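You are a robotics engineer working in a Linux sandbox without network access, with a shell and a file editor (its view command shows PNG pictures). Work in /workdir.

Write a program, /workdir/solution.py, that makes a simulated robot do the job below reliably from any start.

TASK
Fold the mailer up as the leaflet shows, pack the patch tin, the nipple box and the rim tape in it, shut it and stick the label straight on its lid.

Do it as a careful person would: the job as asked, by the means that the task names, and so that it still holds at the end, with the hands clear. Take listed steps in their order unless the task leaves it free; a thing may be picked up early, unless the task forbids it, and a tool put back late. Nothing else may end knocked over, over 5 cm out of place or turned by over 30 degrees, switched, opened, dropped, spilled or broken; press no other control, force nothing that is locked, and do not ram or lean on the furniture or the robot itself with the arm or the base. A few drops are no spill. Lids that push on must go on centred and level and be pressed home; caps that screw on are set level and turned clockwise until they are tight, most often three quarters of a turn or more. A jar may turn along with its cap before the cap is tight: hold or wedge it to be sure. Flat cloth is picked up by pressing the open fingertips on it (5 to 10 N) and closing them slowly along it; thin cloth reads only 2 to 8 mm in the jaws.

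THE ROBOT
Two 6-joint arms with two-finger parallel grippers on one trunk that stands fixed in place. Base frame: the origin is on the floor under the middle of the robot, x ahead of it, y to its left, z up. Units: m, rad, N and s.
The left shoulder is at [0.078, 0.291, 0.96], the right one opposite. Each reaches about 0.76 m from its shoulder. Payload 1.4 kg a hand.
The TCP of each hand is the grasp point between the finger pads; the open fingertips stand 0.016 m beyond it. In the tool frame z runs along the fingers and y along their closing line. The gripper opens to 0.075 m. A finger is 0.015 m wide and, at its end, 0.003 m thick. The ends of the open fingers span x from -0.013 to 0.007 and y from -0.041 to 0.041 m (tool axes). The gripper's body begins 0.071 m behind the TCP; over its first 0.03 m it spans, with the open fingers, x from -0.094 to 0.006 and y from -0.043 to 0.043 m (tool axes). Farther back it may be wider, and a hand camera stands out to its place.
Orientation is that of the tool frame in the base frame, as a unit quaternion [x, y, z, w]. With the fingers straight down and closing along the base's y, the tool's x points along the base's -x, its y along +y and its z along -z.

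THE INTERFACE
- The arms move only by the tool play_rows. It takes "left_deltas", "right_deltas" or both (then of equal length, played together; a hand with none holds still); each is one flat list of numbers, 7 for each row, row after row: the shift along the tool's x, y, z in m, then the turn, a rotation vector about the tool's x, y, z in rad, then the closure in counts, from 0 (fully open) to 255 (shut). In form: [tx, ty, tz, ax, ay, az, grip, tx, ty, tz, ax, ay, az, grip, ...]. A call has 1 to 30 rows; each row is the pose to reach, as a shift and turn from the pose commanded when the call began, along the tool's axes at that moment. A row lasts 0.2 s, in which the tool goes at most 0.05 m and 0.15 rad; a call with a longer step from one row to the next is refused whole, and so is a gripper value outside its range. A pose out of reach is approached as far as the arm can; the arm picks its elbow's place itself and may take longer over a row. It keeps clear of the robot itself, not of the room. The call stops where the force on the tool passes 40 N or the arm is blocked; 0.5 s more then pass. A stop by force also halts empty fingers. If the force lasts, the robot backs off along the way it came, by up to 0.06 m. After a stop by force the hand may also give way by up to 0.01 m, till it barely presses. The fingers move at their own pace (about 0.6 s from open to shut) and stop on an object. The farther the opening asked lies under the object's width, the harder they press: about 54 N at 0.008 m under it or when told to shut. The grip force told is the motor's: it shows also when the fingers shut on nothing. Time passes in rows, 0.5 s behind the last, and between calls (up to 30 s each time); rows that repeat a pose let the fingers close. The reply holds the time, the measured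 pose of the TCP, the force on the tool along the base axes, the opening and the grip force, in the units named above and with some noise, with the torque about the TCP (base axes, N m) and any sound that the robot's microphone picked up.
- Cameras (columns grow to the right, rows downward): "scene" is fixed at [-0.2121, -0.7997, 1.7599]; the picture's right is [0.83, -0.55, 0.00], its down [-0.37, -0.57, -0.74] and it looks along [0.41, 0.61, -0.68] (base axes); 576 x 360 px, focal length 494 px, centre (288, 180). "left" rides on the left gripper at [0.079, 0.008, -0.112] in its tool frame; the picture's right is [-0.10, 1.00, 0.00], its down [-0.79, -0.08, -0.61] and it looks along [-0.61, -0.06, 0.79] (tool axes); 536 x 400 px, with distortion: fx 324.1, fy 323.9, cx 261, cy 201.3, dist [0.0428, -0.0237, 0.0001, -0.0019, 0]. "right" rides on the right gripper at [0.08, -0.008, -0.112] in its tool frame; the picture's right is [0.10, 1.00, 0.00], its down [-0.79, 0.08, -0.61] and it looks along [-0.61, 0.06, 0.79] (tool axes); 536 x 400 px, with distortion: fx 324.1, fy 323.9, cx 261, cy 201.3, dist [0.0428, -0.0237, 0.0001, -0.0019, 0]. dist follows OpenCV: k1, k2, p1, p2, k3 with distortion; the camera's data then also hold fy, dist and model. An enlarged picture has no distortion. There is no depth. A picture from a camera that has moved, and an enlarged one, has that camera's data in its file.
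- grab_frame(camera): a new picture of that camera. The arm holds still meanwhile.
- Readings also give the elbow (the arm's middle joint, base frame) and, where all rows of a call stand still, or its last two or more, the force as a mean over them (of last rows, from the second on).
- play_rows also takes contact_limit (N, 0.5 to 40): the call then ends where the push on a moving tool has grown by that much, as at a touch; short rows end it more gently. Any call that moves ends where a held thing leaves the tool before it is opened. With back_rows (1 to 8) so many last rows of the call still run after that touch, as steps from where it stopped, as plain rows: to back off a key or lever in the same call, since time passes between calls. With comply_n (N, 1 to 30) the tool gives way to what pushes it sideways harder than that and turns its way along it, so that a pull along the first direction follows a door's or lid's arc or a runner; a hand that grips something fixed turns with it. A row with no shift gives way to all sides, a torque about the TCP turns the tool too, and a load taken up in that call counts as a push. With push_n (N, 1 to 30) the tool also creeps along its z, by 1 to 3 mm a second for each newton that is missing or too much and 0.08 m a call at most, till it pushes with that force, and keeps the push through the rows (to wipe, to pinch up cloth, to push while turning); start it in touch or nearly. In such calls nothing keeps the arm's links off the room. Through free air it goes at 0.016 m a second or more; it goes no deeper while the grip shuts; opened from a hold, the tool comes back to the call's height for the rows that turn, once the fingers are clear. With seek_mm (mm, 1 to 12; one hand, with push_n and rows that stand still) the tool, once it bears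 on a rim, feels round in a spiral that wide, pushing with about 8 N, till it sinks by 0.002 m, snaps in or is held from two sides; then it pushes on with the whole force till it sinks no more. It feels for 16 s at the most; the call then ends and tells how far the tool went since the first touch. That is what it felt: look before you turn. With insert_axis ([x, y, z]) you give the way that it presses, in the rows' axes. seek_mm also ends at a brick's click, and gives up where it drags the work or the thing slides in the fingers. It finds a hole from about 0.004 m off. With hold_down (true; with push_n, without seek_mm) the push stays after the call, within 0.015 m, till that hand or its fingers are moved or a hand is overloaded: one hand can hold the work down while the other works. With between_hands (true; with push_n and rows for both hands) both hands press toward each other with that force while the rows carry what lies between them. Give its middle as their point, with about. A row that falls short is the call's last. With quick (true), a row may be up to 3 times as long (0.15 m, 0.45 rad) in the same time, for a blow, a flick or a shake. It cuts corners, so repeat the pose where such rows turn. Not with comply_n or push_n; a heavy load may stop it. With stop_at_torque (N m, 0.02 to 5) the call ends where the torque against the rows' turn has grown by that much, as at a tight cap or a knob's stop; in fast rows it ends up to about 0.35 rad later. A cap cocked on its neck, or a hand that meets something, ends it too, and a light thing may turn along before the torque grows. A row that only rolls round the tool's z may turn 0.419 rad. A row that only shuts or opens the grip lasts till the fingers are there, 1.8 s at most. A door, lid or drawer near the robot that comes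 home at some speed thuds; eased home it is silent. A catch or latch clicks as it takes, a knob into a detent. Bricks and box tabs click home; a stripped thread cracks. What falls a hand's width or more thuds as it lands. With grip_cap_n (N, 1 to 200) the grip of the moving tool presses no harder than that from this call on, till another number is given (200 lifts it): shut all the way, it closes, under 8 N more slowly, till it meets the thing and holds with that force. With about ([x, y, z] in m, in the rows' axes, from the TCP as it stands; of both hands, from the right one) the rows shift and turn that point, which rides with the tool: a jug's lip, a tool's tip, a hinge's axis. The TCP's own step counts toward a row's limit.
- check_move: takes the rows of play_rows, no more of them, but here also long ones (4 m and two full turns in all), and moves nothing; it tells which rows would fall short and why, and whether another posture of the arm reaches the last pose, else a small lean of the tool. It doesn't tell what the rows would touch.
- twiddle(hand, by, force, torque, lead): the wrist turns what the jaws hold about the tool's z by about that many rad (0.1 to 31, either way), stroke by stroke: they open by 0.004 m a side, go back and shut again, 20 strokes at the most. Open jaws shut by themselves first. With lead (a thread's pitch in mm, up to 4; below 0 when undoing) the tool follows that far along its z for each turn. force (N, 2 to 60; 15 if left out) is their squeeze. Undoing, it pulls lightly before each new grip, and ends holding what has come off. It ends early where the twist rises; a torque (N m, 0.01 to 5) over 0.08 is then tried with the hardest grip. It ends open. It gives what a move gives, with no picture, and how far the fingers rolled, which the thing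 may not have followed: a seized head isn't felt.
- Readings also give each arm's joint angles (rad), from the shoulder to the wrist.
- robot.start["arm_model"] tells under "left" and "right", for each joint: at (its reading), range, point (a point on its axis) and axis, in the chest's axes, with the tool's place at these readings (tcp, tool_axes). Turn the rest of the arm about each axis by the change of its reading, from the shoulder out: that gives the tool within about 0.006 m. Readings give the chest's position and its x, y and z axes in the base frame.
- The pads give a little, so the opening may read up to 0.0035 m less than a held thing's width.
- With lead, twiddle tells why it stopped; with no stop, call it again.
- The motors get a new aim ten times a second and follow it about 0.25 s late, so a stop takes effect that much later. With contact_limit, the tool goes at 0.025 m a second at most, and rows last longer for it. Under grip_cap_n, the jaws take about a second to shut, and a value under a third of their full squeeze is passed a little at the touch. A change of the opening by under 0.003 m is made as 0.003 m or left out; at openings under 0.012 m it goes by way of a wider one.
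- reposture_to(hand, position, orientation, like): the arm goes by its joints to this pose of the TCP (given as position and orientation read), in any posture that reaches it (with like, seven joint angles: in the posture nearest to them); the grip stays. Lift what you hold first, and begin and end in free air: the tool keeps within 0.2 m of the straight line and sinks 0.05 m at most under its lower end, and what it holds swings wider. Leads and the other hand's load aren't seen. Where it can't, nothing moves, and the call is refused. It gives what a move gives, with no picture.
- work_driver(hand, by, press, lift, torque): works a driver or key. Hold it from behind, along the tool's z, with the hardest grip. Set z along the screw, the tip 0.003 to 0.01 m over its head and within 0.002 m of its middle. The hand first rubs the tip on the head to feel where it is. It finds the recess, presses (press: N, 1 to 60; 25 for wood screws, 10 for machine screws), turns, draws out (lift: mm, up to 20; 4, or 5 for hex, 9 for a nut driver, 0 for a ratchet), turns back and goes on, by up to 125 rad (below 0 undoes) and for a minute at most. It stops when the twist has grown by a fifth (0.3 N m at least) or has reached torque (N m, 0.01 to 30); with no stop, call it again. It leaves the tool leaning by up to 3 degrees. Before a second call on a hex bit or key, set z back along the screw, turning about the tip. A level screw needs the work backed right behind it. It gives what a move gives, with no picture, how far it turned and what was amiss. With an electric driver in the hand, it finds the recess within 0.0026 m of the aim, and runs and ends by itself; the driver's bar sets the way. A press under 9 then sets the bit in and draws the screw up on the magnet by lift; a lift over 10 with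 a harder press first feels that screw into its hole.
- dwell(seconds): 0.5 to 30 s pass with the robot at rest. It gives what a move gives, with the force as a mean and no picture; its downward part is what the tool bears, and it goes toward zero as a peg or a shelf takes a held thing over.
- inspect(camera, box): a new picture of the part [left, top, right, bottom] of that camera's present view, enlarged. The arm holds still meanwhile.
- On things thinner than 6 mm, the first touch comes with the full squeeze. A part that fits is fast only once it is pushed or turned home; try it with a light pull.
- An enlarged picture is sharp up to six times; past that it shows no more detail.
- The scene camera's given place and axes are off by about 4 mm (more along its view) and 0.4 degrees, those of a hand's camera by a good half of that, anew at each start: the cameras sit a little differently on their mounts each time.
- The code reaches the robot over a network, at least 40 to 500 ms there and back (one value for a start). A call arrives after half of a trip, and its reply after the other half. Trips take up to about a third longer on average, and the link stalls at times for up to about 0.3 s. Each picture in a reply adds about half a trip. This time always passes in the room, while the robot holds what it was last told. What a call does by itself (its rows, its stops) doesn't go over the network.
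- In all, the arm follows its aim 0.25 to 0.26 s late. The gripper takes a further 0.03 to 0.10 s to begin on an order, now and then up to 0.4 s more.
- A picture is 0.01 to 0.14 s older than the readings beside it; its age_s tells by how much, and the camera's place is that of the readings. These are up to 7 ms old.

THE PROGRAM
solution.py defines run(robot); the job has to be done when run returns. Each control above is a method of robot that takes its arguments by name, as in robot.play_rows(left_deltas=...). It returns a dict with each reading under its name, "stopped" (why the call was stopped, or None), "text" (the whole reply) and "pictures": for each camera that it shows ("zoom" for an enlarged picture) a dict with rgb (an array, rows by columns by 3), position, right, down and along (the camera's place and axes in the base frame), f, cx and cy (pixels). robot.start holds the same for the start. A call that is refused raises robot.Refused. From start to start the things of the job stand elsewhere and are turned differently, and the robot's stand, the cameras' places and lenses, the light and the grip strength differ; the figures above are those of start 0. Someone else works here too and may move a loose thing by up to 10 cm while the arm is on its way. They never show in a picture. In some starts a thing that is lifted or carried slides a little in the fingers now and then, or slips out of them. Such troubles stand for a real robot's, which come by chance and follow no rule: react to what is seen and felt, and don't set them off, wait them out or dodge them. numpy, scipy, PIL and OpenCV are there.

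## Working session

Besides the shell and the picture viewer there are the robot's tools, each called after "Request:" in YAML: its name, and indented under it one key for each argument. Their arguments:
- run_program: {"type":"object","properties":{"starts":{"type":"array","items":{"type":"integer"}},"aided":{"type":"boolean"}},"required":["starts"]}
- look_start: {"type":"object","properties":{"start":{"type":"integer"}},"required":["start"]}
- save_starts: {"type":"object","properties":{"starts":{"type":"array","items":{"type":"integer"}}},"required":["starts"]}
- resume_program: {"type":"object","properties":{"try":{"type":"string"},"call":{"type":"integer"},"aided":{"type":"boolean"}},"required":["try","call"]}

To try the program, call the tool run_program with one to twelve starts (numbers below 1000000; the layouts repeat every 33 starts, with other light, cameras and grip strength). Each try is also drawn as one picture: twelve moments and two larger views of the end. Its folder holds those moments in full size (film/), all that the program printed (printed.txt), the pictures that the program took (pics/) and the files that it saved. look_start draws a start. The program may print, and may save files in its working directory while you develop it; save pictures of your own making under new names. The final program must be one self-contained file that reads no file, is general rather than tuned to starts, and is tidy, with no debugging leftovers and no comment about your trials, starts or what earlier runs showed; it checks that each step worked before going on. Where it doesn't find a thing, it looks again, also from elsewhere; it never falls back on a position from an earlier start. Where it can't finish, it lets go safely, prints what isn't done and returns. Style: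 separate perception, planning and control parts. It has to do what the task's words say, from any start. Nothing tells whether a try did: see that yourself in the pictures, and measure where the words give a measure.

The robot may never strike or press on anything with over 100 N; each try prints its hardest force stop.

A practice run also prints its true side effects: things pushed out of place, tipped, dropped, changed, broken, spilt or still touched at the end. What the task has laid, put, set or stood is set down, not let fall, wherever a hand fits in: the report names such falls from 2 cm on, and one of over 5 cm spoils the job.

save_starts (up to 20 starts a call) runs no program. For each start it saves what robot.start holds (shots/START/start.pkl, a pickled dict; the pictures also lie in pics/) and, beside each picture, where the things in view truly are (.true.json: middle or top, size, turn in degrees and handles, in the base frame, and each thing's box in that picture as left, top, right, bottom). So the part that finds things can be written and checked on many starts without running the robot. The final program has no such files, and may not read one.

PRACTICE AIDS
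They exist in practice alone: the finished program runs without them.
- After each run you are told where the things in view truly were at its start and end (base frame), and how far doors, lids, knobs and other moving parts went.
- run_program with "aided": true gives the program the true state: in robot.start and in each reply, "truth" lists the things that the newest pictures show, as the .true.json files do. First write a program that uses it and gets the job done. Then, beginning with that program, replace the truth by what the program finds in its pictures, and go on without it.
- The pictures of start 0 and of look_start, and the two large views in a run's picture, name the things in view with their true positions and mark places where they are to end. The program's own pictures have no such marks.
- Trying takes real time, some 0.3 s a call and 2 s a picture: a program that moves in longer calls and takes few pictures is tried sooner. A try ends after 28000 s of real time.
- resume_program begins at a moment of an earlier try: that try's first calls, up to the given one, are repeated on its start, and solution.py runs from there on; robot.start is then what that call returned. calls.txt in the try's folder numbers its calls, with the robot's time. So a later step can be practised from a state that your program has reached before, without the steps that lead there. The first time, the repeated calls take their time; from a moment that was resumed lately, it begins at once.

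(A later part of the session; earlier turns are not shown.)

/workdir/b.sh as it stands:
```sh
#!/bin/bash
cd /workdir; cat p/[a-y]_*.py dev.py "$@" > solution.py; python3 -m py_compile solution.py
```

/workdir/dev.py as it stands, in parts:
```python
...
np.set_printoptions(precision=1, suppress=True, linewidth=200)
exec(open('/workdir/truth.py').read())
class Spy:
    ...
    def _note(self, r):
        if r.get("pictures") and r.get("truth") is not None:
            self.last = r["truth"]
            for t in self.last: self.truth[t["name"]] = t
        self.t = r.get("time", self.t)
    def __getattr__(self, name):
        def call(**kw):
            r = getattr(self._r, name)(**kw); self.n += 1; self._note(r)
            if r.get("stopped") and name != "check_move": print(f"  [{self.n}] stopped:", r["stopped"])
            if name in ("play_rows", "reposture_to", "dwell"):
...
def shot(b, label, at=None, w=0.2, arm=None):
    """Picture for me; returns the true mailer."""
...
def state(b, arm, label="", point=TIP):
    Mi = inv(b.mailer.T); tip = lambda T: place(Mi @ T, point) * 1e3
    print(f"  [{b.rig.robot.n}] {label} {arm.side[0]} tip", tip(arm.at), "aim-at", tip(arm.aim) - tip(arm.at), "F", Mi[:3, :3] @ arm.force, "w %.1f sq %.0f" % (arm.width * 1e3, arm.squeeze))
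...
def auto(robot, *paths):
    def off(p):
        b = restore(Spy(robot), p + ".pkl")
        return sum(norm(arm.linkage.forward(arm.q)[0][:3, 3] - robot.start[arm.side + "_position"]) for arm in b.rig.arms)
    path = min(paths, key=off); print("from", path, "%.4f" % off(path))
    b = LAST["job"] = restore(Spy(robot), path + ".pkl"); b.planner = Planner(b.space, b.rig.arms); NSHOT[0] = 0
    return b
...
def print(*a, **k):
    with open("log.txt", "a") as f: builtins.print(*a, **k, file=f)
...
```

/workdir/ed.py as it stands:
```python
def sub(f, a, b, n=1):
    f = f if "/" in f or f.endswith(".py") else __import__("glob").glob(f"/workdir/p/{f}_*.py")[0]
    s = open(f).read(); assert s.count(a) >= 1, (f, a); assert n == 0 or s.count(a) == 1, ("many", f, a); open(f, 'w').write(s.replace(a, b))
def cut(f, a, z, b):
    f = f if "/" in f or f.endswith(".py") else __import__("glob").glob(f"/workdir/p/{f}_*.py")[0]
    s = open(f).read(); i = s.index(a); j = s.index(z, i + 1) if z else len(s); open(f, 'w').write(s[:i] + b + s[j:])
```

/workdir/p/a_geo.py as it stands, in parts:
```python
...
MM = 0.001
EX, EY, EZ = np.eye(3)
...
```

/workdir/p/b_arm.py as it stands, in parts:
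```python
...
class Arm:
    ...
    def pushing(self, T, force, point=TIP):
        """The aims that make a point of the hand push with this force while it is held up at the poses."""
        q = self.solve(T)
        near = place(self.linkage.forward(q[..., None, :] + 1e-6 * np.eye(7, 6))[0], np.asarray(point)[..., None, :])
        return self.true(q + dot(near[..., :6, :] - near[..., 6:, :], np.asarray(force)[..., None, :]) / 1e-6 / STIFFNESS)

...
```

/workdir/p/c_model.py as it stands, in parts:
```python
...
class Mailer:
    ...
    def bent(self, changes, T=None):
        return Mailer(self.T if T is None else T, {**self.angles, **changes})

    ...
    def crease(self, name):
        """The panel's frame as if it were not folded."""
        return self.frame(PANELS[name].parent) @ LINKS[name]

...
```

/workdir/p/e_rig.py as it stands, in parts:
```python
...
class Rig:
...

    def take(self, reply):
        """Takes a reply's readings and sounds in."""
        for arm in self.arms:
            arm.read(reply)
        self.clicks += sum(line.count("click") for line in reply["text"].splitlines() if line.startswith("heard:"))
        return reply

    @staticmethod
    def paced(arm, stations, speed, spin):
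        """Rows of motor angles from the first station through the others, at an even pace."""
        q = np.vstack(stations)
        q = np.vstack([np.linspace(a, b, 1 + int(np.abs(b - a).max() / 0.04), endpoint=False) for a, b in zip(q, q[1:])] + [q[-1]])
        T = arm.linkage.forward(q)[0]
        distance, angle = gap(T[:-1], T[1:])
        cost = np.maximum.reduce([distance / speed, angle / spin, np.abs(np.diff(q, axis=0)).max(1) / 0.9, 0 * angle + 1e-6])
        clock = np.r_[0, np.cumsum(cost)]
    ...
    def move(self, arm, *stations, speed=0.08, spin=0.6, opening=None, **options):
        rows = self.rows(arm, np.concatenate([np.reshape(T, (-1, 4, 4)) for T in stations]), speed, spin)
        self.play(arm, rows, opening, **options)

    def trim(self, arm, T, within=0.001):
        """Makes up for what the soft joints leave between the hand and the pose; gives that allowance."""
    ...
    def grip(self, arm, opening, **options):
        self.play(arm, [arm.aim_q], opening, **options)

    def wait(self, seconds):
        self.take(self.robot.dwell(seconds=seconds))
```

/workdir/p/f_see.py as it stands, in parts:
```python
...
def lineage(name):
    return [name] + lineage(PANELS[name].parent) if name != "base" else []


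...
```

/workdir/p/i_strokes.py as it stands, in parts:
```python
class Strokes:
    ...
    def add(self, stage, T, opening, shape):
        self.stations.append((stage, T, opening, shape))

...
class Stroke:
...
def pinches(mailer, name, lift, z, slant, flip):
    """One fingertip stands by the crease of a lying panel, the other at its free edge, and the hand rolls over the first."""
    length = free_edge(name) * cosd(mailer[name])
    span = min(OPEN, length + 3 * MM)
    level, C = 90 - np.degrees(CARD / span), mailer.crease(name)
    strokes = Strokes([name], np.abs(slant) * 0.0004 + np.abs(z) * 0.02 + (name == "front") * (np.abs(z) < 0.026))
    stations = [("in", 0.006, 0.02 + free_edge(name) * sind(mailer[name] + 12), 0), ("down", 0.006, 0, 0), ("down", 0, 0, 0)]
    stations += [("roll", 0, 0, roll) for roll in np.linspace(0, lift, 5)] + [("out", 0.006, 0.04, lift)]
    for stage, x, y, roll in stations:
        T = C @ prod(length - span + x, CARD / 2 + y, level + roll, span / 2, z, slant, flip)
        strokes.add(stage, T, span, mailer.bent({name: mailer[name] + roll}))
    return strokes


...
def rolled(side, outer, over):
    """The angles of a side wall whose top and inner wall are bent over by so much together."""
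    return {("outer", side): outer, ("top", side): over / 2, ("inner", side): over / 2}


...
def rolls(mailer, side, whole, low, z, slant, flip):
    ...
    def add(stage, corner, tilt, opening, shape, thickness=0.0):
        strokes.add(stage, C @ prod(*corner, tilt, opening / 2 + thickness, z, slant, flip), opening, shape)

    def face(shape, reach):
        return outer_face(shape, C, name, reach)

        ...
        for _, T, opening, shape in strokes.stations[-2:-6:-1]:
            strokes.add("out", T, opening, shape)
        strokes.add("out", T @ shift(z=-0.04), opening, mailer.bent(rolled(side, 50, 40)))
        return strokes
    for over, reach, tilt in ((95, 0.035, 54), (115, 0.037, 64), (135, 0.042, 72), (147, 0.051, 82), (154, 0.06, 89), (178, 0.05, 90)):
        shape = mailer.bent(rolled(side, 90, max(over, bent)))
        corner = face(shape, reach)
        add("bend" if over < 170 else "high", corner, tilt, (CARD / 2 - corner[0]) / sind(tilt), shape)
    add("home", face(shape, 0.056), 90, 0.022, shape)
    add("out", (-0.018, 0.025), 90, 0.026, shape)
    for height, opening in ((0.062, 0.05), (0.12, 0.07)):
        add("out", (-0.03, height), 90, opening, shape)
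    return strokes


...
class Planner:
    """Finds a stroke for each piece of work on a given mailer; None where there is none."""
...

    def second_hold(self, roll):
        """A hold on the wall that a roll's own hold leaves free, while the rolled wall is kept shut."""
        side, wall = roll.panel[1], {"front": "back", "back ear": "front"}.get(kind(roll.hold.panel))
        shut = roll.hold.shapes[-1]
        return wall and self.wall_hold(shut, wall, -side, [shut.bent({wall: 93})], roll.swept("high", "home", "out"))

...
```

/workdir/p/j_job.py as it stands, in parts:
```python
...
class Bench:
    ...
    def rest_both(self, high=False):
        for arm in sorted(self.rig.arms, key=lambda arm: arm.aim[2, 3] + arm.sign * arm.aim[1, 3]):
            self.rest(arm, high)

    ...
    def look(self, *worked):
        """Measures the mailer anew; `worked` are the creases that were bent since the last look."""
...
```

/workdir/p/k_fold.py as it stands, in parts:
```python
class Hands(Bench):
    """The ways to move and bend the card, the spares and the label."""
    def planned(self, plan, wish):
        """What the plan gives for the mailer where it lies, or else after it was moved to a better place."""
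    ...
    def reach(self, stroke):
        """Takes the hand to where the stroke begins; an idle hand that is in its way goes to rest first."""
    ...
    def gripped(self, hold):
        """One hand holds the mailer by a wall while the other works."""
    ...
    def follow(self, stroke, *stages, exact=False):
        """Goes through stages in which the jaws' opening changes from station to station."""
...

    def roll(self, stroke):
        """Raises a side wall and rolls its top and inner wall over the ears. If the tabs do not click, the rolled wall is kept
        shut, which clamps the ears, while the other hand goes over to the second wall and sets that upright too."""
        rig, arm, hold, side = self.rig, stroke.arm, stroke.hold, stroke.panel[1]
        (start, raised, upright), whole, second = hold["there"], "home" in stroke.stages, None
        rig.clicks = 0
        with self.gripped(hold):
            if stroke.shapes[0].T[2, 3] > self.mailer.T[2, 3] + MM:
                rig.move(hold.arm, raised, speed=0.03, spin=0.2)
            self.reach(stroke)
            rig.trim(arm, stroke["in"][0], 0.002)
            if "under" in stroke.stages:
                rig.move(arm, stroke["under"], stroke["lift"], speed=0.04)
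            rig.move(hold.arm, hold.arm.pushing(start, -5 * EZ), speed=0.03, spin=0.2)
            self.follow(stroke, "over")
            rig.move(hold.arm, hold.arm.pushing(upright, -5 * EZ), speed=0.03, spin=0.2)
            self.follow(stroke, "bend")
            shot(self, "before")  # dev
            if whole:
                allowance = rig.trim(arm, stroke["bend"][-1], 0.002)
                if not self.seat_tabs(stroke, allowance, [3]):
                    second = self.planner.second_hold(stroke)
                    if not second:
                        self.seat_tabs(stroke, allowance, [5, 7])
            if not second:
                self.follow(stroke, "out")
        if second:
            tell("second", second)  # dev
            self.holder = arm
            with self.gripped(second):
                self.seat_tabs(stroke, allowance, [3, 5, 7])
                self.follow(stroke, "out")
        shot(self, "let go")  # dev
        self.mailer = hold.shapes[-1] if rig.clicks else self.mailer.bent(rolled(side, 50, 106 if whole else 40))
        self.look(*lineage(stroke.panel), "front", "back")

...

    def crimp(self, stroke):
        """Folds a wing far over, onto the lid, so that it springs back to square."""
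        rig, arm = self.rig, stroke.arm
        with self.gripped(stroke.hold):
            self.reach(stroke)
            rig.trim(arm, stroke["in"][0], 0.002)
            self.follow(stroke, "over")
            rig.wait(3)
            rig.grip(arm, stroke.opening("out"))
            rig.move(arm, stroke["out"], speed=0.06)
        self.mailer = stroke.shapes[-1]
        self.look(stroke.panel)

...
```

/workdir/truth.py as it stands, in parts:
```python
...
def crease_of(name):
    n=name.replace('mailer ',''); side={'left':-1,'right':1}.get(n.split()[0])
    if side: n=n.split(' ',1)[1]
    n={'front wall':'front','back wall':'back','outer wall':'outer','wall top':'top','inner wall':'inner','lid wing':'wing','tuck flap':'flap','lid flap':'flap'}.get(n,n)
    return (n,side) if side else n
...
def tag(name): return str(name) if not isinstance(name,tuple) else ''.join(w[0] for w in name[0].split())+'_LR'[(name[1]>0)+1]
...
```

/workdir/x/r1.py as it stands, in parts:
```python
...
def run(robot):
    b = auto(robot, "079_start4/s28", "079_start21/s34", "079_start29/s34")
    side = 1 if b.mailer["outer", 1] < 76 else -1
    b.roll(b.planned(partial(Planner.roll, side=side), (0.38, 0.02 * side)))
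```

```bash
cd /workdir && cat > /tmp/e3.py <<'E'
from ed import *
cut('k', '    def roll(self', '    def crimp', '''    def roll(self, stroke):
        """Raises a side wall and rolls its top and inner wall over the ears."""
        rig, arm, hold, side = self.rig, stroke.arm, stroke.hold, stroke.panel[1]
        (start, raised, upright), whole, rig.clicks = hold["there"], "home" in stroke.stages, 0
        with self.gripped(hold):
            if stroke.shapes[0].T[2, 3] > self.mailer.T[2, 3] + MM:
                rig.move(hold.arm, raised, speed=0.03, spin=0.2)
            self.reach(stroke)
            rig.trim(arm, stroke["in"][0], 0.002)
            if "under" in stroke.stages:
                rig.move(arm, stroke["under"], stroke["lift"], speed=0.04)
            rig.move(hold.arm, hold.arm.pushing(start, -5 * EZ), speed=0.03, spin=0.2)
            self.follow(stroke, "over")
            rig.move(hold.arm, hold.arm.pushing(upright, -5 * EZ), speed=0.03, spin=0.2)
            self.follow(stroke, "bend")
            shot(self, "before")  # dev
            if whole:
                self.seat_tabs(stroke)
            else:
                self.follow(stroke, "out")
        shot(self, "let go")  # dev
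        self.mailer = hold.shapes[-1] if rig.clicks else self.mailer.bent(rolled(side, 50, 106 if whole else 40))
        self.look(*lineage(stroke.panel), "front", "back")

    def seat_tabs(self, stroke):
        pass

''')
cut('i', '    def second_hold', '    @staticmethod', '')
cut('i', '    add("home", face(shape, 0.056)', '    return strokes', '''    add("home", face(shape, 0.06), 90, 0.01, shape)
    add("clear", (-0.02, 0.09), 90, 0.03, shape)
    add("top", (-0.005, 0.075), 90, 0.0, shape)
    add("out", (-0.005, 0.12), 90, 0.0, shape)
''')
E
PYTHONPATH=/workdir python3 /tmp/e3.py; cat > x/r2.py <<'E'

def seat_tabs(self, stroke):
    rig, arm, (high,), (home,) = self.rig, stroke.arm, stroke["high"], stroke["home"]
    outward = stroke.shapes[0].crease(("outer", stroke.panel[1]))[:3, 0]
    def rep(l): state(self, arm); shot(self, l)
    allowance = rig.trim(arm, stroke["bend"][-1], 0.002); rep("trimmed")
    rig.move(arm, allowance @ high, speed=0.01, opening=0.005, grip_cap_n=200); rep("closed")
    rig.wait(10)
    rig.grip(arm, 0.014); rep("eased")
    rig.grip(arm, 0, grip_cap_n=7); rep("light")
    rig.move(arm, allowance @ arm.pushing(home, -4 * EZ), speed=0.015); rep("slid")
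    rig.move(arm, allowance @ high, opening=0.03, speed=0.03); rep("open")
    rig.move(arm, allowance @ stroke["clear"]); rig.grip(arm, 0); rep("clear")
    rig.move(arm, allowance @ stroke["top"], allowance @ arm.pushing(stroke["top"], -10 * EZ), speed=0.02); rep("pressed")
    rig.move(arm, allowance @ stroke["top"], stroke["out"]); rep("out")
Hands.seat_tabs = seat_tabs
@guarded
def run(robot):
    b = auto(robot, "079_start4/s28", "079_start21/s34", "079_start29/s34"); b.rig.wait(0.5); b.rest_both()
    side = 1 if b.mailer["outer", 1] < 76 else -1
    b.roll(b.planned(partial(Planner.roll, side=side), (0.38, 0.02 * side)))
E
python3 - <<'E'
import sys; sys.path.insert(0,'/workdir')
from ed import *
sub('dev.py', '''        self.t = r.get("time", self.t)
''', '''        self.t = r.get("time", self.t)
        for t in r.get("truth") or []:
            if t["name"] == "mailer" and not r.get("pictures"):
                with open("trace.txt", "a") as f: builtins.print(self.n, t["centre"], t["yaw"], t["tilt"], " ".join(f"{tag(crease_of(x['name']))}={x['now']:.0f}" for x in r["truth"] if "now" in x and x["name"].startswith("mailer") and abs(x["now"]) > 2), file=f)
''')
E
./b.sh x/r2.py
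```

```text
(no output)
```

Request:
resume_program:
  try: "079_start4"
  call: 348
  aided: true

```text
start 4: the program ran to its end; ended at 767 s after 3 calls; force stops 0; side effects: none; picture: runs/085_start4/film.png
truly, at the start (base frame, m): mailer middle [0.334, 0.095, 0.731], turned -122.0 degrees; patch tin middle [0.413, -0.346, 0.742], turned -125.0 degrees; mailer inside top [0.337, 0.093, 0.733], turned -122.0 degrees; nipple box middle [0.356, -0.303, 0.742], turned -134.0 degrees; rim tape middle [0.3, -0.253, 0.742], turned -129.0 degrees; label middle [0.264, 0.411, 0.805], turned -86.0 degrees; spares tray middle [0.355, -0.3, 0.736], turned -129.0 degrees; mailer right lid wing middle [0.435, -0.09, 0.731], turned to 0.0 degrees (shut 90.0, open 0.0); mailer right back ear middle [0.354, -0.047, 0.731], turned to 0.0 degrees (shut 90.0, open 0.0); mailer right inner wall middle [0.226, -0.078, 0.731], turned to 0.0 degrees (shut 90.0, open 0.0); mailer right wall top middle [0.247, -0.045, 0.731], turned to 0.0 degrees (shut 90.0, open 0.0); mailer right outer wall middle [0.268, -0.011, 0.731], turned to -0.0 degrees (shut 90.0, open 0.0); mailer right front ear middle [0.198, 0.05, 0.731], turned to -0.0 degrees (shut 90.0, open 0.0); mailer front wall middle [0.255, 0.144, 0.731], turned to 0.0 degrees (shut 90.0, open 0.0); mailer lid middle [0.491, -0.002, 0.731], turned to -0.0 degrees (shut 90.0, open 0.0); mailer back wall middle [0.413, 0.046, 0.731], turned to -0.0 degrees (shut 90.0, open 0.0)
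truly, at the end (base frame, m): mailer middle [0.393, 0.072, 0.731], turned -84.0 degrees; patch tin middle [0.432, -0.373, 0.742], turned -132.0 degrees; mailer inside top [0.397, 0.072, 0.733], turned -84.0 degrees; nipple box middle [0.38, -0.323, 0.742], turned -141.0 degrees; rim tape middle [0.331, -0.267, 0.742], turned -136.0 degrees; label middle [0.264, 0.411, 0.805], turned -86.0 degrees; mailer right inner wall middle [0.41, -0.084, 0.823], turned to 4.2 degrees (shut 90.0, open 0.0); mailer right wall top middle [0.409, -0.069, 0.786], turned to 18.4 degrees (shut 90.0, open 0.0); mailer right front ear middle [0.368, -0.02, 0.769], turned to 81.5 degrees (shut 90.0, open 0.0); mailer right lid wing middle [0.495, -0.022, 0.854], turned to 0.2 degrees (shut 90.0, open 0.0); mailer right outer wall middle [0.406, -0.042, 0.758], turned to 45.1 degrees (shut 90.0, open 0.0); mailer left front ear middle [0.348, 0.156, 0.769], turned to 80.3 degrees (shut 90.0, open 0.0); label feeder middle [0.301, 0.414, 0.767], turned -86.0 degrees; mailer left inner wall middle [0.37, 0.274, 0.732], turned to -0.0 degrees (shut 90.0, open 0.0); mailer right back ear middle [0.445, -0.012, 0.772], turned to 80.1 degrees (shut 90.0, open 0.0); mailer left wall top middle [0.375, 0.235, 0.732], turned to 0.3 degrees (shut 90.0, open 0.0)
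truly, parts that move: mailer right lid wing turns from 90 (shut) to 0 (open) degrees: 0 at the start, 0 to 0.2 on the way, 0.2 at the end; mailer right back ear turns from 90 (shut) to 0 (open) degrees: 0 at the start, -1.1 to 141.9 on the way, 80.1 at the end; mailer right inner wall turns from 90 (shut) to 0 (open) degrees: 0 at the start, -1.4 to 15.9 on the way, 4.2 at the end; mailer right wall top turns from 90 (shut) to 0 (open) degrees: 0 at the start, -1.4 to 43 on the way, 18.4 at the end; mailer right outer wall turns from 90 (shut) to 0 (open) degrees: -0 at the start, -1.3 to 92.6 on the way, 45.1 at the end; mailer right front ear turns from 90 (shut) to 0 (open) degrees: -0 at the start, -23.6 to 143.9 on the way, 81.5 at the end; mailer front wall turns from 90 (shut) to 0 (open) degrees: 0 at the start, 0 to 146.7 on the way, 84.5 at the end; mailer lid turns from 90 (shut) to 0 (open) degrees: -0 at the start, -0.7 to 0.1 on the way, -0.7 at the end
FAILED TypeError("Planner.wall_hold() missing 1 required positional argument: 'other'")
real 3 s, cpu 1 s
```

```bash
cd /workdir; cut -c1-170 runs/085_start4/log.txt | sed -E 's/: true//' | head -40; head -12 runs/085_start4/trace.txt
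```

```text
from 079_start4/s28 0.0004
    ~^^^^^^^
  File "solution.py", line 2768, in run
    b.roll(b.planned(partial(Planner.roll, side=side), (0.38, 0.02 * side)))
           ~~~~~~~~~^^^^^^^^^^^^^^^^^^^^^^^^^^^^^^^^^^^^^^^^^^^^^^^^^^^^^^^
  File "solution.py", line 2158, in planned
    stroke = plan(self.planner, self.mailer)
  File "solution.py", line 1866, in roll
    return self.paired(partial(self.alone, makers, [(-0.03, 0.03), (-40, 40), FLIP], self.own(("outer", side))),
           ~~~~~~~~~~~^^^^^^^^^^^^^^^^^^^^^^^^^^^^^^^^^^^^^^^^^^^^^^^^^^^^^^^^^^^^^^^^^^^^^^^^^^^^^^^^^^^^^^^^^^
                       partial(self.wall_hold, mailer, wall, -side, shapes))
                       ^^^^^^^^^^^^^^^^^^^^^^^^^^^^^^^^^^^^^^^^^^^^^^^^^^^^^
  File "solution.py", line 1880, in paired
    for holding in (hold(), None):
                    ~~~~^^
TypeError: Planner.wall_hold() missing 1 required positional argument: 'other'

349 [0.393, 0.072, 0.731] -84.0 0 iR=4 tR=18 feL=80 feR=82 oR=45
350 [0.393, 0.072, 0.731] -84.0 0 iR=4 tR=18 feR=82 oR=45 feL=80 beR=80
351 [0.393, 0.072, 0.731] -84.0 0 iR=4 tR=18 feR=82 oR=45 feL=80 beR=80
```

```bash
cd /workdir && wc -l p/*.py dev.py && cat b.sh cl.sh ed.py && cat p/k_fold.py
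```

```text
   171 p/a_geo.py
   153 p/b_arm.py
   186 p/c_model.py
   161 p/d_space.py
   122 p/e_rig.py
   344 p/f_see.py
    86 p/f_things.py
    49 p/g_eyes.py
    78 p/h_plan.py
   615 p/i_strokes.py
   184 p/j_job.py
   315 p/k_fold.py
   125 p/l_steps.py
    17 p/z_run.py
   158 dev.py
  2764 total
#!/bin/bash
cd /workdir; cat p/[a-y]_*.py dev.py "$@" > solution.py; python3 -m py_compile solution.py
#!/bin/bash
# compact log: cl.sh run start from-regex [width]
./lg.sh $1 "$2" . 400 | sed -n "/${3:-.}/,\$p" | grep -v '^scout\|^misfit\|^driver\|^TROUBLE stopped' | sed -E 's/ room ([0-9]+)/ r\1/g; s/(at [0-9]+)\.[0-9],(-?[0-9]+)\.[0-9],(-?[0-9]+)\.[0-9]/\1,\2,\3/; s/: true//; s/stopped: stopped in //; s/the force on the tool passed its limit at/F/; s/ (o|t|i|w|fe|be)[LR]=-?[0-9]( |$)/ /g; s/ (o|t|i|w|fe|be)[LR]=-?[0-9]( |$)/ /g; s/, /,/g; s/ +/ /g' | cut -c1-${4:-150}
def sub(f, a, b, n=1):
    f = f if "/" in f or f.endswith(".py") else __import__("glob").glob(f"/workdir/p/{f}_*.py")[0]
    s = open(f).read(); assert s.count(a) >= 1, (f, a); assert n == 0 or s.count(a) == 1, ("many", f, a); open(f, 'w').write(s.replace(a, b))
def cut(f, a, z, b):
    f = f if "/" in f or f.endswith(".py") else __import__("glob").glob(f"/workdir/p/{f}_*.py")[0]
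    s = open(f).read(); i = s.index(a); j = s.index(z, i + 1) if z else len(s); open(f, 'w').write(s[:i] + b + s[j:])


class Hands(Bench):
    """The ways to move and bend the card, the spares and the label."""

    def planned(self, plan, wish):
        """What the plan gives for the mailer where it lies, or else after it was moved to a better place."""
        for _ in range(4):
            stroke = plan(self.planner, self.mailer)
            if stroke:
                return stroke
            self.relocate(plan, np.array([*wish, -90]))
        raise NoRoom("the hands find no room for the work")

    def relocate(self, plan, wish):
        """Slides the mailer to a place near the wished one where the plan has room to spare."""
        mailer, planner, slide = self.mailer, self.planner, Slide(self.mailer, self.space)
        if "lid" in self.firm:
            raise NoRoom("the hands find no room at the shut mailer")
        how, work = (planner.carry, partial(self.lead, linger=0)) if mailer["front"] > 60 else (planner.shove, self.shove)
        model = plan(Planner(Space(TABLE), planner.arms), mailer.bent({}, slide.poses(wish)))
        places = slide.places(wish, np.vstack([np.zeros((0, 3))] + [stroke.swept() for stroke in (model, model and model.hold) if stroke]))
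        for need, count in ((0.009, 25), (0.006, 60), (0.004, 120)):
            planner.need = need
            stroke = first(plan(planner, mailer.bent({}, slide.poses(goal))) and how(mailer, slide.way(goal)) for goal in places[:count])
            planner.need = 0.004
            if stroke:
                return work(stroke)
        raise NoRoom("there is no place on the table where the hands reach the work")

    def reach(self, stroke):
        """Takes the hand to where the stroke begins; an idle hand that is in its way goes to rest first."""
        arm, T = stroke.arm, stroke.poses
        for high in (False, True):
            if self.holder is None and self.space.arm_margin(arm, arm.solve(T), T, OPEN, self.others(arm)).min() < 0.035:
                self.rest(self.rig.other(arm), high)
        self.go(arm, T[0], stroke.openings[0])
        if self.holder is None:
            self.confirm()

    def let_go(self):
        """Frees the hands after a mishap. What a hand carries is first taken back and set down."""
        rig, self.holder = self.rig, None
        for arm in rig.arms:
            with contextlib.suppress(Trouble):
                if arm.load is not None and arm.width > 0.02:
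                    rig.retreat(arm, np.inf)
                    rig.move(arm, shift(z=TABLE - apply(arm.at, arm.load)[:, 2].min()) @ arm.at, contact_limit=10)
                arm.load = None
                if arm.opening < arm.width - MM:
                    rig.grip(arm, arm.width + 0.012)
                if self.space.margin(arm, arm.at, arm.opening, self.obstacles(), spare=0.05) < 0.015:
                    rig.retreat(arm)

    def shove(self, stroke):
        """Presses on the flat card and drags it along."""
        rig, arm, down = self.rig, stroke.arm, stroke["down"]
        drag = 6 * unit(np.gradient(place(down, TIP), axis=0) * [1, 1, 0]) * np.linspace(0.5, 1, len(down))[:, None]
        self.reach(stroke)
        rig.move(arm, down[0], arm.pushing(down[0], -8 * EZ), speed=0.04)
        rig.move(arm, arm.pushing(down, drag - 8 * EZ), speed=0.06, spin=0.3)
        self.mailer = stroke.shapes[-1]
        rig.move(arm, arm.at, shift(z=0.05) @ down[-1])
        self.look()

    @contextlib.contextmanager
    def held(self, hold):
        """One hand presses the mailer on the table while the other works."""
        rig, arm, T = self.rig, hold.arm, hold["down"][0]
        self.reach(hold)
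        rig.move(arm, T, arm.pushing(T, -12 * EZ), speed=0.04)
        self.holder = arm
        yield
        self.holder = None
        rig.move(arm, T, hold["in"])

    @contextlib.contextmanager
    def gripped(self, hold):
        """One hand holds the mailer by a wall while the other works."""
        rig, arm = self.rig, hold.arm
        self.reach(hold)
        rig.trim(arm, hold["in"][0], 0.002)
        rig.move(arm, hold["over"], speed=0.04)
        rig.trim(arm, hold["over"][0])
        rig.grip(arm, 0, grip_cap_n=30)
        rig.move(arm, hold["there"][0], speed=0.03, spin=0.3)
        self.holder = arm
        yield
        self.holder = None
        rig.move(arm, hold["there"][-1])
        rig.grip(arm, hold.opening("out"))
        rig.move(arm, hold["out"])

    def pinch(self, stroke):
        """Raises a lying panel: it is squeezed between its edge and its crease, and the hand rolls over."""
        rig, arm, roll, span = self.rig, stroke.arm, stroke["roll"], stroke.opening("in")
        pivot = min(span / 2 * EY, -span / 2 * EY, key=lambda side: place(roll[-1], side)[2])
        pressed = arm.pushing(roll, -11 * EZ, TIP + pivot * np.r_[0.5, np.ones(len(roll) - 1)][:, None])
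        self.reach(stroke)
        rig.move(arm, shift(z=0.004) @ stroke["down"][0], speed=0.05)
        rig.trim(arm, shift(z=0.004) @ stroke["down"][0])
        rig.move(arm, arm.pushing(stroke["down"], -4 * EZ), pressed[0], speed=0.03)
        rig.grip(arm, 0, grip_cap_n=8)
        rig.move(arm, pressed[1:], spin=0.4)
        rig.wait(2)
        rig.move(arm, roll[-1])
        rig.grip(arm, span)
        rig.move(arm, shift(z=0.04) @ arm.aim)
        self.mailer = self.mailer.bent({stroke.panel: sprung(stroke.shapes[-1][stroke.panel])})
        self.look(stroke.panel)

    def sweep(self, stroke, force, linger):
        """Pushes a panel over with the shut fingers while the other hand holds the mailer.
        Where the fold may be stopped by the card itself, the last part goes step by step."""
        rig, arm, there, shapes = self.rig, stroke.arm, stroke["there"], stroke.shapes_in("there")
        push = np.array([shape.frame(stroke.panel)[:3, 1] for shape in shapes])
        aims = arm.pushing(there, push * force * np.linspace(0.2, 1, len(there))[:, None])
        free = [shape["front"] < 136 for shape in shapes]
        with self.held(stroke.hold):
            self.reach(stroke)
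            rig.trim(arm, stroke["in"][0], 0.002)
            rig.move(arm, stroke["under"], there[0], aims[free], speed=0.035, spin=0.4)
            if not all(free):
                rig.bear(arm, aims[sum(free):], 24)
            rig.wait(linger)
            rig.move(arm, stroke["back"][len(free) - sum(free):], stroke["back"][-1] @ shift(z=-0.03))
        self.mailer = self.mailer.bent({stroke.panel: sprung(145)})
        self.look(stroke.panel)

    def lead(self, stroke, linger, squeeze=30):
        """Takes a panel by its faces, leads it along the stroke and lets it go."""
        rig, arm, there = self.rig, stroke.arm, stroke["there"]
        with self.gripped(stroke.hold) if stroke.hold else contextlib.nullcontext():
            self.reach(stroke)
            rig.trim(arm, stroke["in"][0], 0.002)
            rig.move(arm, stroke["over"], speed=0.04)
            rig.move(arm, there[0], opening=0, grip_cap_n=squeeze, speed=0.03)
            rig.move(arm, there, speed=0.06, spin=0.4)
            rig.trim(arm, there[-1], 0.003)
            if linger:
                rig.wait(linger)
                rig.move(arm, stroke["back"], speed=0.1)
            rig.grip(arm, stroke.opening("open"))
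            rig.move(arm, stroke["out"])
        self.mailer = stroke.shapes[-1]
        self.look(*lineage(stroke.panel))

    def follow(self, stroke, *stages, exact=False):
        """Goes through stages in which the jaws' opening changes from station to station."""
        rig, arm, allowance = self.rig, stroke.arm, np.eye(4)
        for name, T, opening in zip(stroke.stages, stroke.poses, stroke.openings):
            if name in stages:
                rows = rig.rows(arm, allowance @ T, 0.06)
                rig.play(arm, rows, np.linspace(arm.opening, opening, len(rows) + 1)[1:], grip_cap_n=25)
                if exact:
                    allowance = rig.trim(arm, T, 0.002)
                if VERBOSE: state(self, arm, name); shot(self, name, (0, 0, 90), 0.26)  # dev

    def roll(self, stroke):
        """Raises a side wall and rolls its top and inner wall over the ears."""
        rig, arm, hold, side = self.rig, stroke.arm, stroke.hold, stroke.panel[1]
        (start, raised, upright), whole, rig.clicks = hold["there"], "home" in stroke.stages, 0
        with self.gripped(hold):
            if stroke.shapes[0].T[2, 3] > self.mailer.T[2, 3] + MM:
                rig.move(hold.arm, raised, speed=0.03, spin=0.2)
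            self.reach(stroke)
            rig.trim(arm, stroke["in"][0], 0.002)
            if "under" in stroke.stages:
                rig.move(arm, stroke["under"], stroke["lift"], speed=0.04)
            rig.move(hold.arm, hold.arm.pushing(start, -5 * EZ), speed=0.03, spin=0.2)
            self.follow(stroke, "over")
            rig.move(hold.arm, hold.arm.pushing(upright, -5 * EZ), speed=0.03, spin=0.2)
            self.follow(stroke, "bend")
            shot(self, "before")  # dev
            if whole:
                self.seat_tabs(stroke)
            else:
                self.follow(stroke, "out")
        shot(self, "let go")  # dev
        self.mailer = hold.shapes[-1] if rig.clicks else self.mailer.bent(rolled(side, 50, 106 if whole else 40))
        self.look(*lineage(stroke.panel), "front", "back")

    def seat_tabs(self, stroke):
        pass

    def crimp(self, stroke):
        """Folds a wing far over, onto the lid, so that it springs back to square."""
        rig, arm = self.rig, stroke.arm
        with self.gripped(stroke.hold):
            self.reach(stroke)
            rig.trim(arm, stroke["in"][0], 0.002)
            self.follow(stroke, "over")
            rig.wait(3)
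            rig.grip(arm, stroke.opening("out"))
            rig.move(arm, stroke["out"], speed=0.06)
        self.mailer = stroke.shapes[-1]
        self.look(stroke.panel)

    def tuck(self, stroke):
        """Brings the lid down with its flap behind the front wall."""
        rig, arm = self.rig, stroke.arm
        self.reach(stroke)
        rig.trim(arm, stroke["in"][0], 0.002)
        self.follow(stroke, "over", "pinch", "shut", exact=True)
        rig.move(arm, arm.pushing(stroke["shut"][-1], -6 * EZ), speed=0.02)
        rig.wait(3)
        rig.move(arm, stroke["shut"][-1], stroke["out"])
        self.mailer = stroke.shapes[-1]
        self.look("lid", "flap")

    def still_there(self, name, top, arm):
        """Makes sure that a spare or the label lies where it was seen, now that the hand has come."""
        pattern, spot = PATTERNS[name], top[:3, 3]
        found = [pattern.find([view], pattern.area(spot, 0.01), top) for view in (self.eyes.hand(arm), self.eyes.scene(spot[None], 0.12))]
        print("still", name, [((T[:2, 3] - spot[:2]) * 1000, round(float(score), 2)) for T, score in found])  # dev
        if not any(score > 0.6 * SURE and norm(T[:3, 3] - spot) < 0.016 for T, score in found):
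            raise Trouble(f"the {name} has been moved")

    def transfer(self, stroke, spare):
        """Takes a spare up and sets it down; gives its new pose."""
        rig, arm, pick, down = self.rig, stroke.arm, stroke["pick"][0], stroke["set"][0]
        self.reach(stroke)
        rig.trim(arm, stroke["in"][0], 0.002)
        shot(self, "in", arm=arm)  # dev
        self.still_there(spare.name, spare.top, arm)
        rig.move(arm, shift(z=0.02) @ pick)
        allowance = rig.trim(arm, shift(z=0.02) @ pick)
        rig.move(arm, allowance @ shift(z=0.002) @ pick, speed=0.015, contact_limit=12)
        if gap(arm.at, pick)[0] > 0.007:
            raise Trouble(f"the fingers do not get round the {spare.name}")
        rig.trim(arm, pick)
        rig.grip(arm, 0, grip_cap_n=14)
        state(self, arm, "picked")  # dev
        rig.move(arm, stroke["lift"])
        self.check_grip(arm, spare)
        arm.load = apply(inv(pick), spare.points())
        self.space.things.pop(spare.name)
        self.go(arm, stroke["above"][0])
        rig.move(arm, stroke["down"][0])
        allowance = rig.trim(arm, stroke["down"][0])
        self.check_grip(arm, spare)
        rig.move(arm, allowance @ stroke["down"][1:], speed=0.05)
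        allowance = rig.trim(arm, shift(z=0.004) @ down)
        rig.move(arm, allowance @ shift(z=-0.001) @ down, speed=0.02)
        state(self, arm, "set"); shot(self, "set")  # dev
        rig.grip(arm, arm.width + 0.009)
        arm.load = None
        rig.move(arm, allowance @ stroke["out"], speed=0.06)
        return down @ inv(pick) @ spare.T

    @staticmethod
    def check_grip(arm, spare):
        if arm.width < spare.size[1] - 0.012:
            raise Trouble(f"the {spare.name} is not in the jaws")

    def peel(self, stroke):
        """Takes the label by a corner and peels it off the feeder; gives the allowance for the arm's sag."""
        rig, arm = self.rig, stroke.arm
        self.reach(stroke)
        rig.trim(arm, stroke["in"][0])
        self.still_there("label", self.label, arm)
        rig.move(arm, stroke["take"][0], speed=0.03)
        allowance = rig.trim(arm, stroke["take"][0])
        rig.grip(arm, 0, grip_cap_n=30)
        rig.wait(1)
        rig.move(arm, allowance @ stroke["peel"], speed=0.02, spin=0.2)
        lshot(self, "peeled", place(arm.at, TIP), w=0.13); lshot(self, "peeled", None, arm)  # dev

    def lay(self, stroke):
        """Lays the held label on the lid, again and again till the other hand sees it in its place; gives its pose."""
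        rig, arm, goal = self.rig, stroke.arm, label_place(self.mailer)
        pattern = label_pattern(goal[2, 3], stroke.side)
        self.holder, arm.load = arm, apply(inv(stroke["lay"][-1]) @ goal, vec(*rim_points(SQUARE * LABEL, 0.02)[0].T, 0))
        self.go(arm, stroke["above"][0])
        arm.load, amends = None, np.eye(4)
        for tries_left in (3, 2, 1, 0):
            for T in amends @ np.concatenate([stroke["above"], stroke["lay"]]):
                rig.move(arm, T, speed=0.025, spin=0.2)
                rig.trim(arm, T)
            view = self.overlook(goal[:3, 3], arm=rig.other(arm))
            seen, score = pattern.find([view], pattern.area(goal[:3, 3], 0.04), goal)
            lshot(self, "laid", goal[:3, 3], w=0.11); keepview(view, "laid"); print("laid", untwist(inv(goal) @ seen) * [1e3, 1e3, 1e3, 0, 0, 57.3], "%.2f" % score)  # dev
            if score < 0.6 * SURE:
                raise Trouble("the label is not in the hand")
            miss = untwist(inv(goal) @ seen)
            if not tries_left or (np.abs(miss[[0, 1, 5]]) < [0.007, 0.003, 0.035]).all():
                return seen
            rig.move(arm, amends @ stroke["lay"][::-1], amends @ stroke["above"][::-1], speed=0.025, spin=0.2)
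            amends = goal @ inv(seen) @ amends

    @contextlib.contextmanager
    def pressed(self, arm, above, down):
        """The fingertips press on the label meanwhile."""
        self.rig.move(arm, above)
        allowance = self.rig.trim(arm, above, 0.002)
        self.rig.move(arm, allowance @ down, allowance @ arm.pushing(down, -6 * EZ), speed=0.035)
        yield
        self.rig.move(arm, allowance @ down, allowance @ above)

    def release(self, stroke):
        """The other hand presses the laid label's far side on, and the hand that holds it slides off."""
        rig, arm, hold = self.rig, stroke.arm, stroke.hold
        self.reach(hold)
        with self.pressed(hold.arm, hold["in"][0], hold["down"][0]):
            rig.grip(arm, stroke.opening("open"))
            rig.move(arm, arm.aim @ shift(z=-0.045), speed=0.02)
            lshot(self, "released", label_place(self.mailer)[:3, 3], w=0.11)  # dev
        self.holder = None
        self.rest_both()

    def tap(self, stroke):
        self.reach(stroke)
        for above, down in zip(stroke["in"], stroke["down"]):
            with self.pressed(stroke.arm, above, down):
                self.rig.wait(0.5)
```

```bash
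cd /workdir && cat p/l_steps.py p/z_run.py && cat x/r2.py x/f1.py
```

```text
class Job(Hands):
    """The steps of the leaflet. Each is repeated until the cameras show that it is done."""

    def attempt(self, work):
        """Does a piece of work. After a mishap it frees the hands, looks at the mailer and tells what went wrong."""
        try:
            work()
            return ""
        except Trouble as trouble:
            print("TROUBLE", trouble)  # dev
            self.let_go()
            self.look()
            return f" ({trouble})"

    def until(self, failure, done, work, tries=4):
        cause = ""
        for _ in range(tries):
            if done():
                return
            cause = self.attempt(work) or cause
        if not done():
            raise Trouble(failure + cause)

    def raise_front(self):
        wish = 0.38, 0.02
        self.until("the front wall does not come off the table", lambda: self.mailer["front"] > 13,
                   lambda: self.pinch(self.planned(Planner.front_start, wish)), 7)
        self.until("the front wall does not stay up", lambda: self.mailer["front"] > 76,
                   lambda: self.sweep(self.planned(Planner.front_sweep, wish), 5, 25))

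    def raise_back(self):
        wish = 0.33, 0.03

        def raised(planner, mailer):
            ears = sorted(BACK_EARS, key=lambda name: -mailer[name])
            return first(planner.back_raise(mailer, ear) for ear in ears if mailer[ear] > 13 or mailer["back"] > 20)

        self.until("no back ear comes off the table", lambda: max(self.mailer[ear] for ear in BACK_EARS) > 13 or self.mailer["back"] > 20,
                   lambda: self.pinch(self.planned(Planner.back_start, wish)), 7)
        self.until("the back wall does not stay up", lambda: self.mailer["back"] > 70, lambda: self.lead(self.planned(raised, wish), 8, 50), 7)

    def turn_ears_in(self):
        for ear in BACK_EARS + FRONT_EARS:
            self.until("an ear does not stay in", lambda: self.mailer[ear] > 62,
                       lambda: self.sweep(self.planned(partial(Planner.ear_sweep, ear=ear), (0.37, 0.02)), 1, 2))

    def roll_sides(self):
        for side in SIDES:
            self.until("a side wall does not click home", lambda: self.mailer["outer", side] > 76,
                       lambda: self.roll(self.planned(partial(Planner.roll, side=side), (0.38, 0.02 * side))), 6)
            self.firm |= finished(side)
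            self.mailer = self.mailer.bent(self.firm)
        self.firm |= {"front": 89, "back": 90}
        self.mailer = self.mailer.bent(self.firm)

    def pack(self):
        for spare in self.spares.values():
            self.until(f"the {spare.name} is not in the mailer", partial(self.packed, spare), partial(self.fetch, spare), 6)
            self.space.things.pop(spare.name, None)

    def packed(self, spare):
        """Tells whether the spare was last seen in the mailer, clear of where the wings and the flap will be."""
        items(self)  # dev
        within = inside(PACKING_ROOM, apply(inv(self.mailer.T), spare.points())[:, :2])
        return within.all() or (within.any() and not self.planner.pack(self.mailer, spare))

    def fetch(self, spare):
        """Puts a spare in its slot and looks at it there; one that lies awkwardly for that is first laid down anew."""
        wish = 0.36, -0.03
        self.locate(spare.name, spare.T)
        try:
            stroke = self.planned(partial(Planner.pack, spare=spare), wish)
        except NoRoom:
            stroke = self.planner.turn_spare(self.mailer, spare, self.mailer.bent({}, shift(*wish, self.mailer.T[2, 3]) @ turn(EZ, -90)))
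        laid = self.transfer(stroke, spare)
        self.look()
        self.locate(spare.name, laid)

    def crease_lid(self):
        wish = 0.385, -0.11
        for side in SIDES:
            wing = "wing", side
            self.until("a wing does not fold", lambda: self.mailer[wing] > 30,
                       lambda: self.lead(self.planned(partial(Planner.wing_fold, wing=wing), wish), 1))
            self.until("a wing does not stay folded", lambda: self.mailer[wing] > 78,
                       lambda: self.crimp(self.planned(partial(Planner.crimp, wing=wing), wish)))
        self.until("the flap does not fold", lambda: self.mailer["flap"] > 42, lambda: self.lead(self.planned(Planner.flap_fold, wish), 3))

    def shut(self):
        """Shuts the lid at a place where the label can then be put on."""
        self.locate("label", self.label)
        self.rest_both()
        self.until("the lid does not stay shut", lambda: self.mailer["lid"] > 76,
                   lambda: self.tuck(self.planned(partial(Planner.last_tuck, label=self.label), (0.38, 0.02))))
        self.firm |= SHUT
        self.mailer = self.mailer.bent(self.firm)

    def stick_label(self):
        def take():
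            self.locate("label", self.label)
            self.rest_both()
            stroke = self.planner.labelling(self.mailer, self.label)
            if not stroke:
                raise Trouble("the hands find no way to take the label")
            self.peel(stroke)
            laid.append(self.lay(stroke))
            self.release(stroke)

        def rub():
            self.tap(self.planned(lambda planner, mailer: planner.rubbing(mailer, mailer.T @ on_lid), (0.38, 0.02)))
            laid.clear()

        laid = []
        self.until("the label does not get onto the lid", lambda: laid, take, 3)
        on_lid = inv(self.mailer.T) @ laid[0]
        self.until("the label is not pressed on", lambda: not laid, rub, 3)
        self.look()
        goal = label_place(self.mailer)
        pattern = label_pattern(goal[2, 3])
        seen, score = pattern.find([self.overlook(goal[:3, 3])], pattern.area(goal[:3, 3], 0.03), goal)
        lshot(self, "end", goal[:3, 3]); print("label", untwist(inv(goal) @ seen) * [1e3, 1e3, 1e3, 0, 0, 57.3], "%.2f" % score)  # dev
        if score < SURE or gap(seen, goal)[0] > 0.015 or gap(seen, goal)[1] > 0.1:
            raise Trouble("the label does not sit straight on the lid")


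def run(robot):
    job = Job(robot)
    steps = [("find the things", job.survey), ("find the things", job.scout), ("raise the front wall", job.raise_front),
             ("raise the back wall", job.raise_back), ("turn the ears in", job.turn_ears_in), ("roll the side walls", job.roll_sides),
             ("pack the spares", job.pack), ("fold the wings and the flap", job.crease_lid), ("shut the lid", job.shut),
             ("stick the label on", job.stick_label)]
    for index, (_, step) in enumerate(steps):
        try:
            step()
        except (Trouble, robot.Refused) as trouble:
            print(f"Stopped: {trouble}. Not done: {', '.join(dict.fromkeys(name for name, _ in steps[index:]))}.")
            break
    with contextlib.suppress(Trouble, robot.Refused):
        job.let_go()
        job.rest_both(high=True)

def seat_tabs(self, stroke):
    rig, arm, (high,), (home,) = self.rig, stroke.arm, stroke["high"], stroke["home"]
    outward = stroke.shapes[0].crease(("outer", stroke.panel[1]))[:3, 0]
    def rep(l): state(self, arm); shot(self, l)
    allowance = rig.trim(arm, stroke["bend"][-1], 0.002); rep("trimmed")
    rig.move(arm, allowance @ high, speed=0.01, opening=0.005, grip_cap_n=200); rep("closed")
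    rig.wait(10)
    rig.grip(arm, 0.014); rep("eased")
    rig.grip(arm, 0, grip_cap_n=7); rep("light")
    rig.move(arm, allowance @ arm.pushing(home, -4 * EZ), speed=0.015); rep("slid")
    rig.move(arm, allowance @ high, opening=0.03, speed=0.03); rep("open")
    rig.move(arm, allowance @ stroke["clear"]); rig.grip(arm, 0); rep("clear")
    rig.move(arm, allowance @ stroke["top"], allowance @ arm.pushing(stroke["top"], -10 * EZ), speed=0.02); rep("pressed")
    rig.move(arm, allowance @ stroke["top"], stroke["out"]); rep("out")
Hands.seat_tabs = seat_tabs
@guarded
def run(robot):
    b = auto(robot, "079_start4/s28", "079_start21/s34", "079_start29/s34"); b.rig.wait(0.5); b.rest_both()
    side = 1 if b.mailer["outer", 1] < 76 else -1
    b.roll(b.planned(partial(Planner.roll, side=side), (0.38, 0.02 * side)))

@guarded
def run(robot):
    b = begin(robot); b.look(); steps(b)
```

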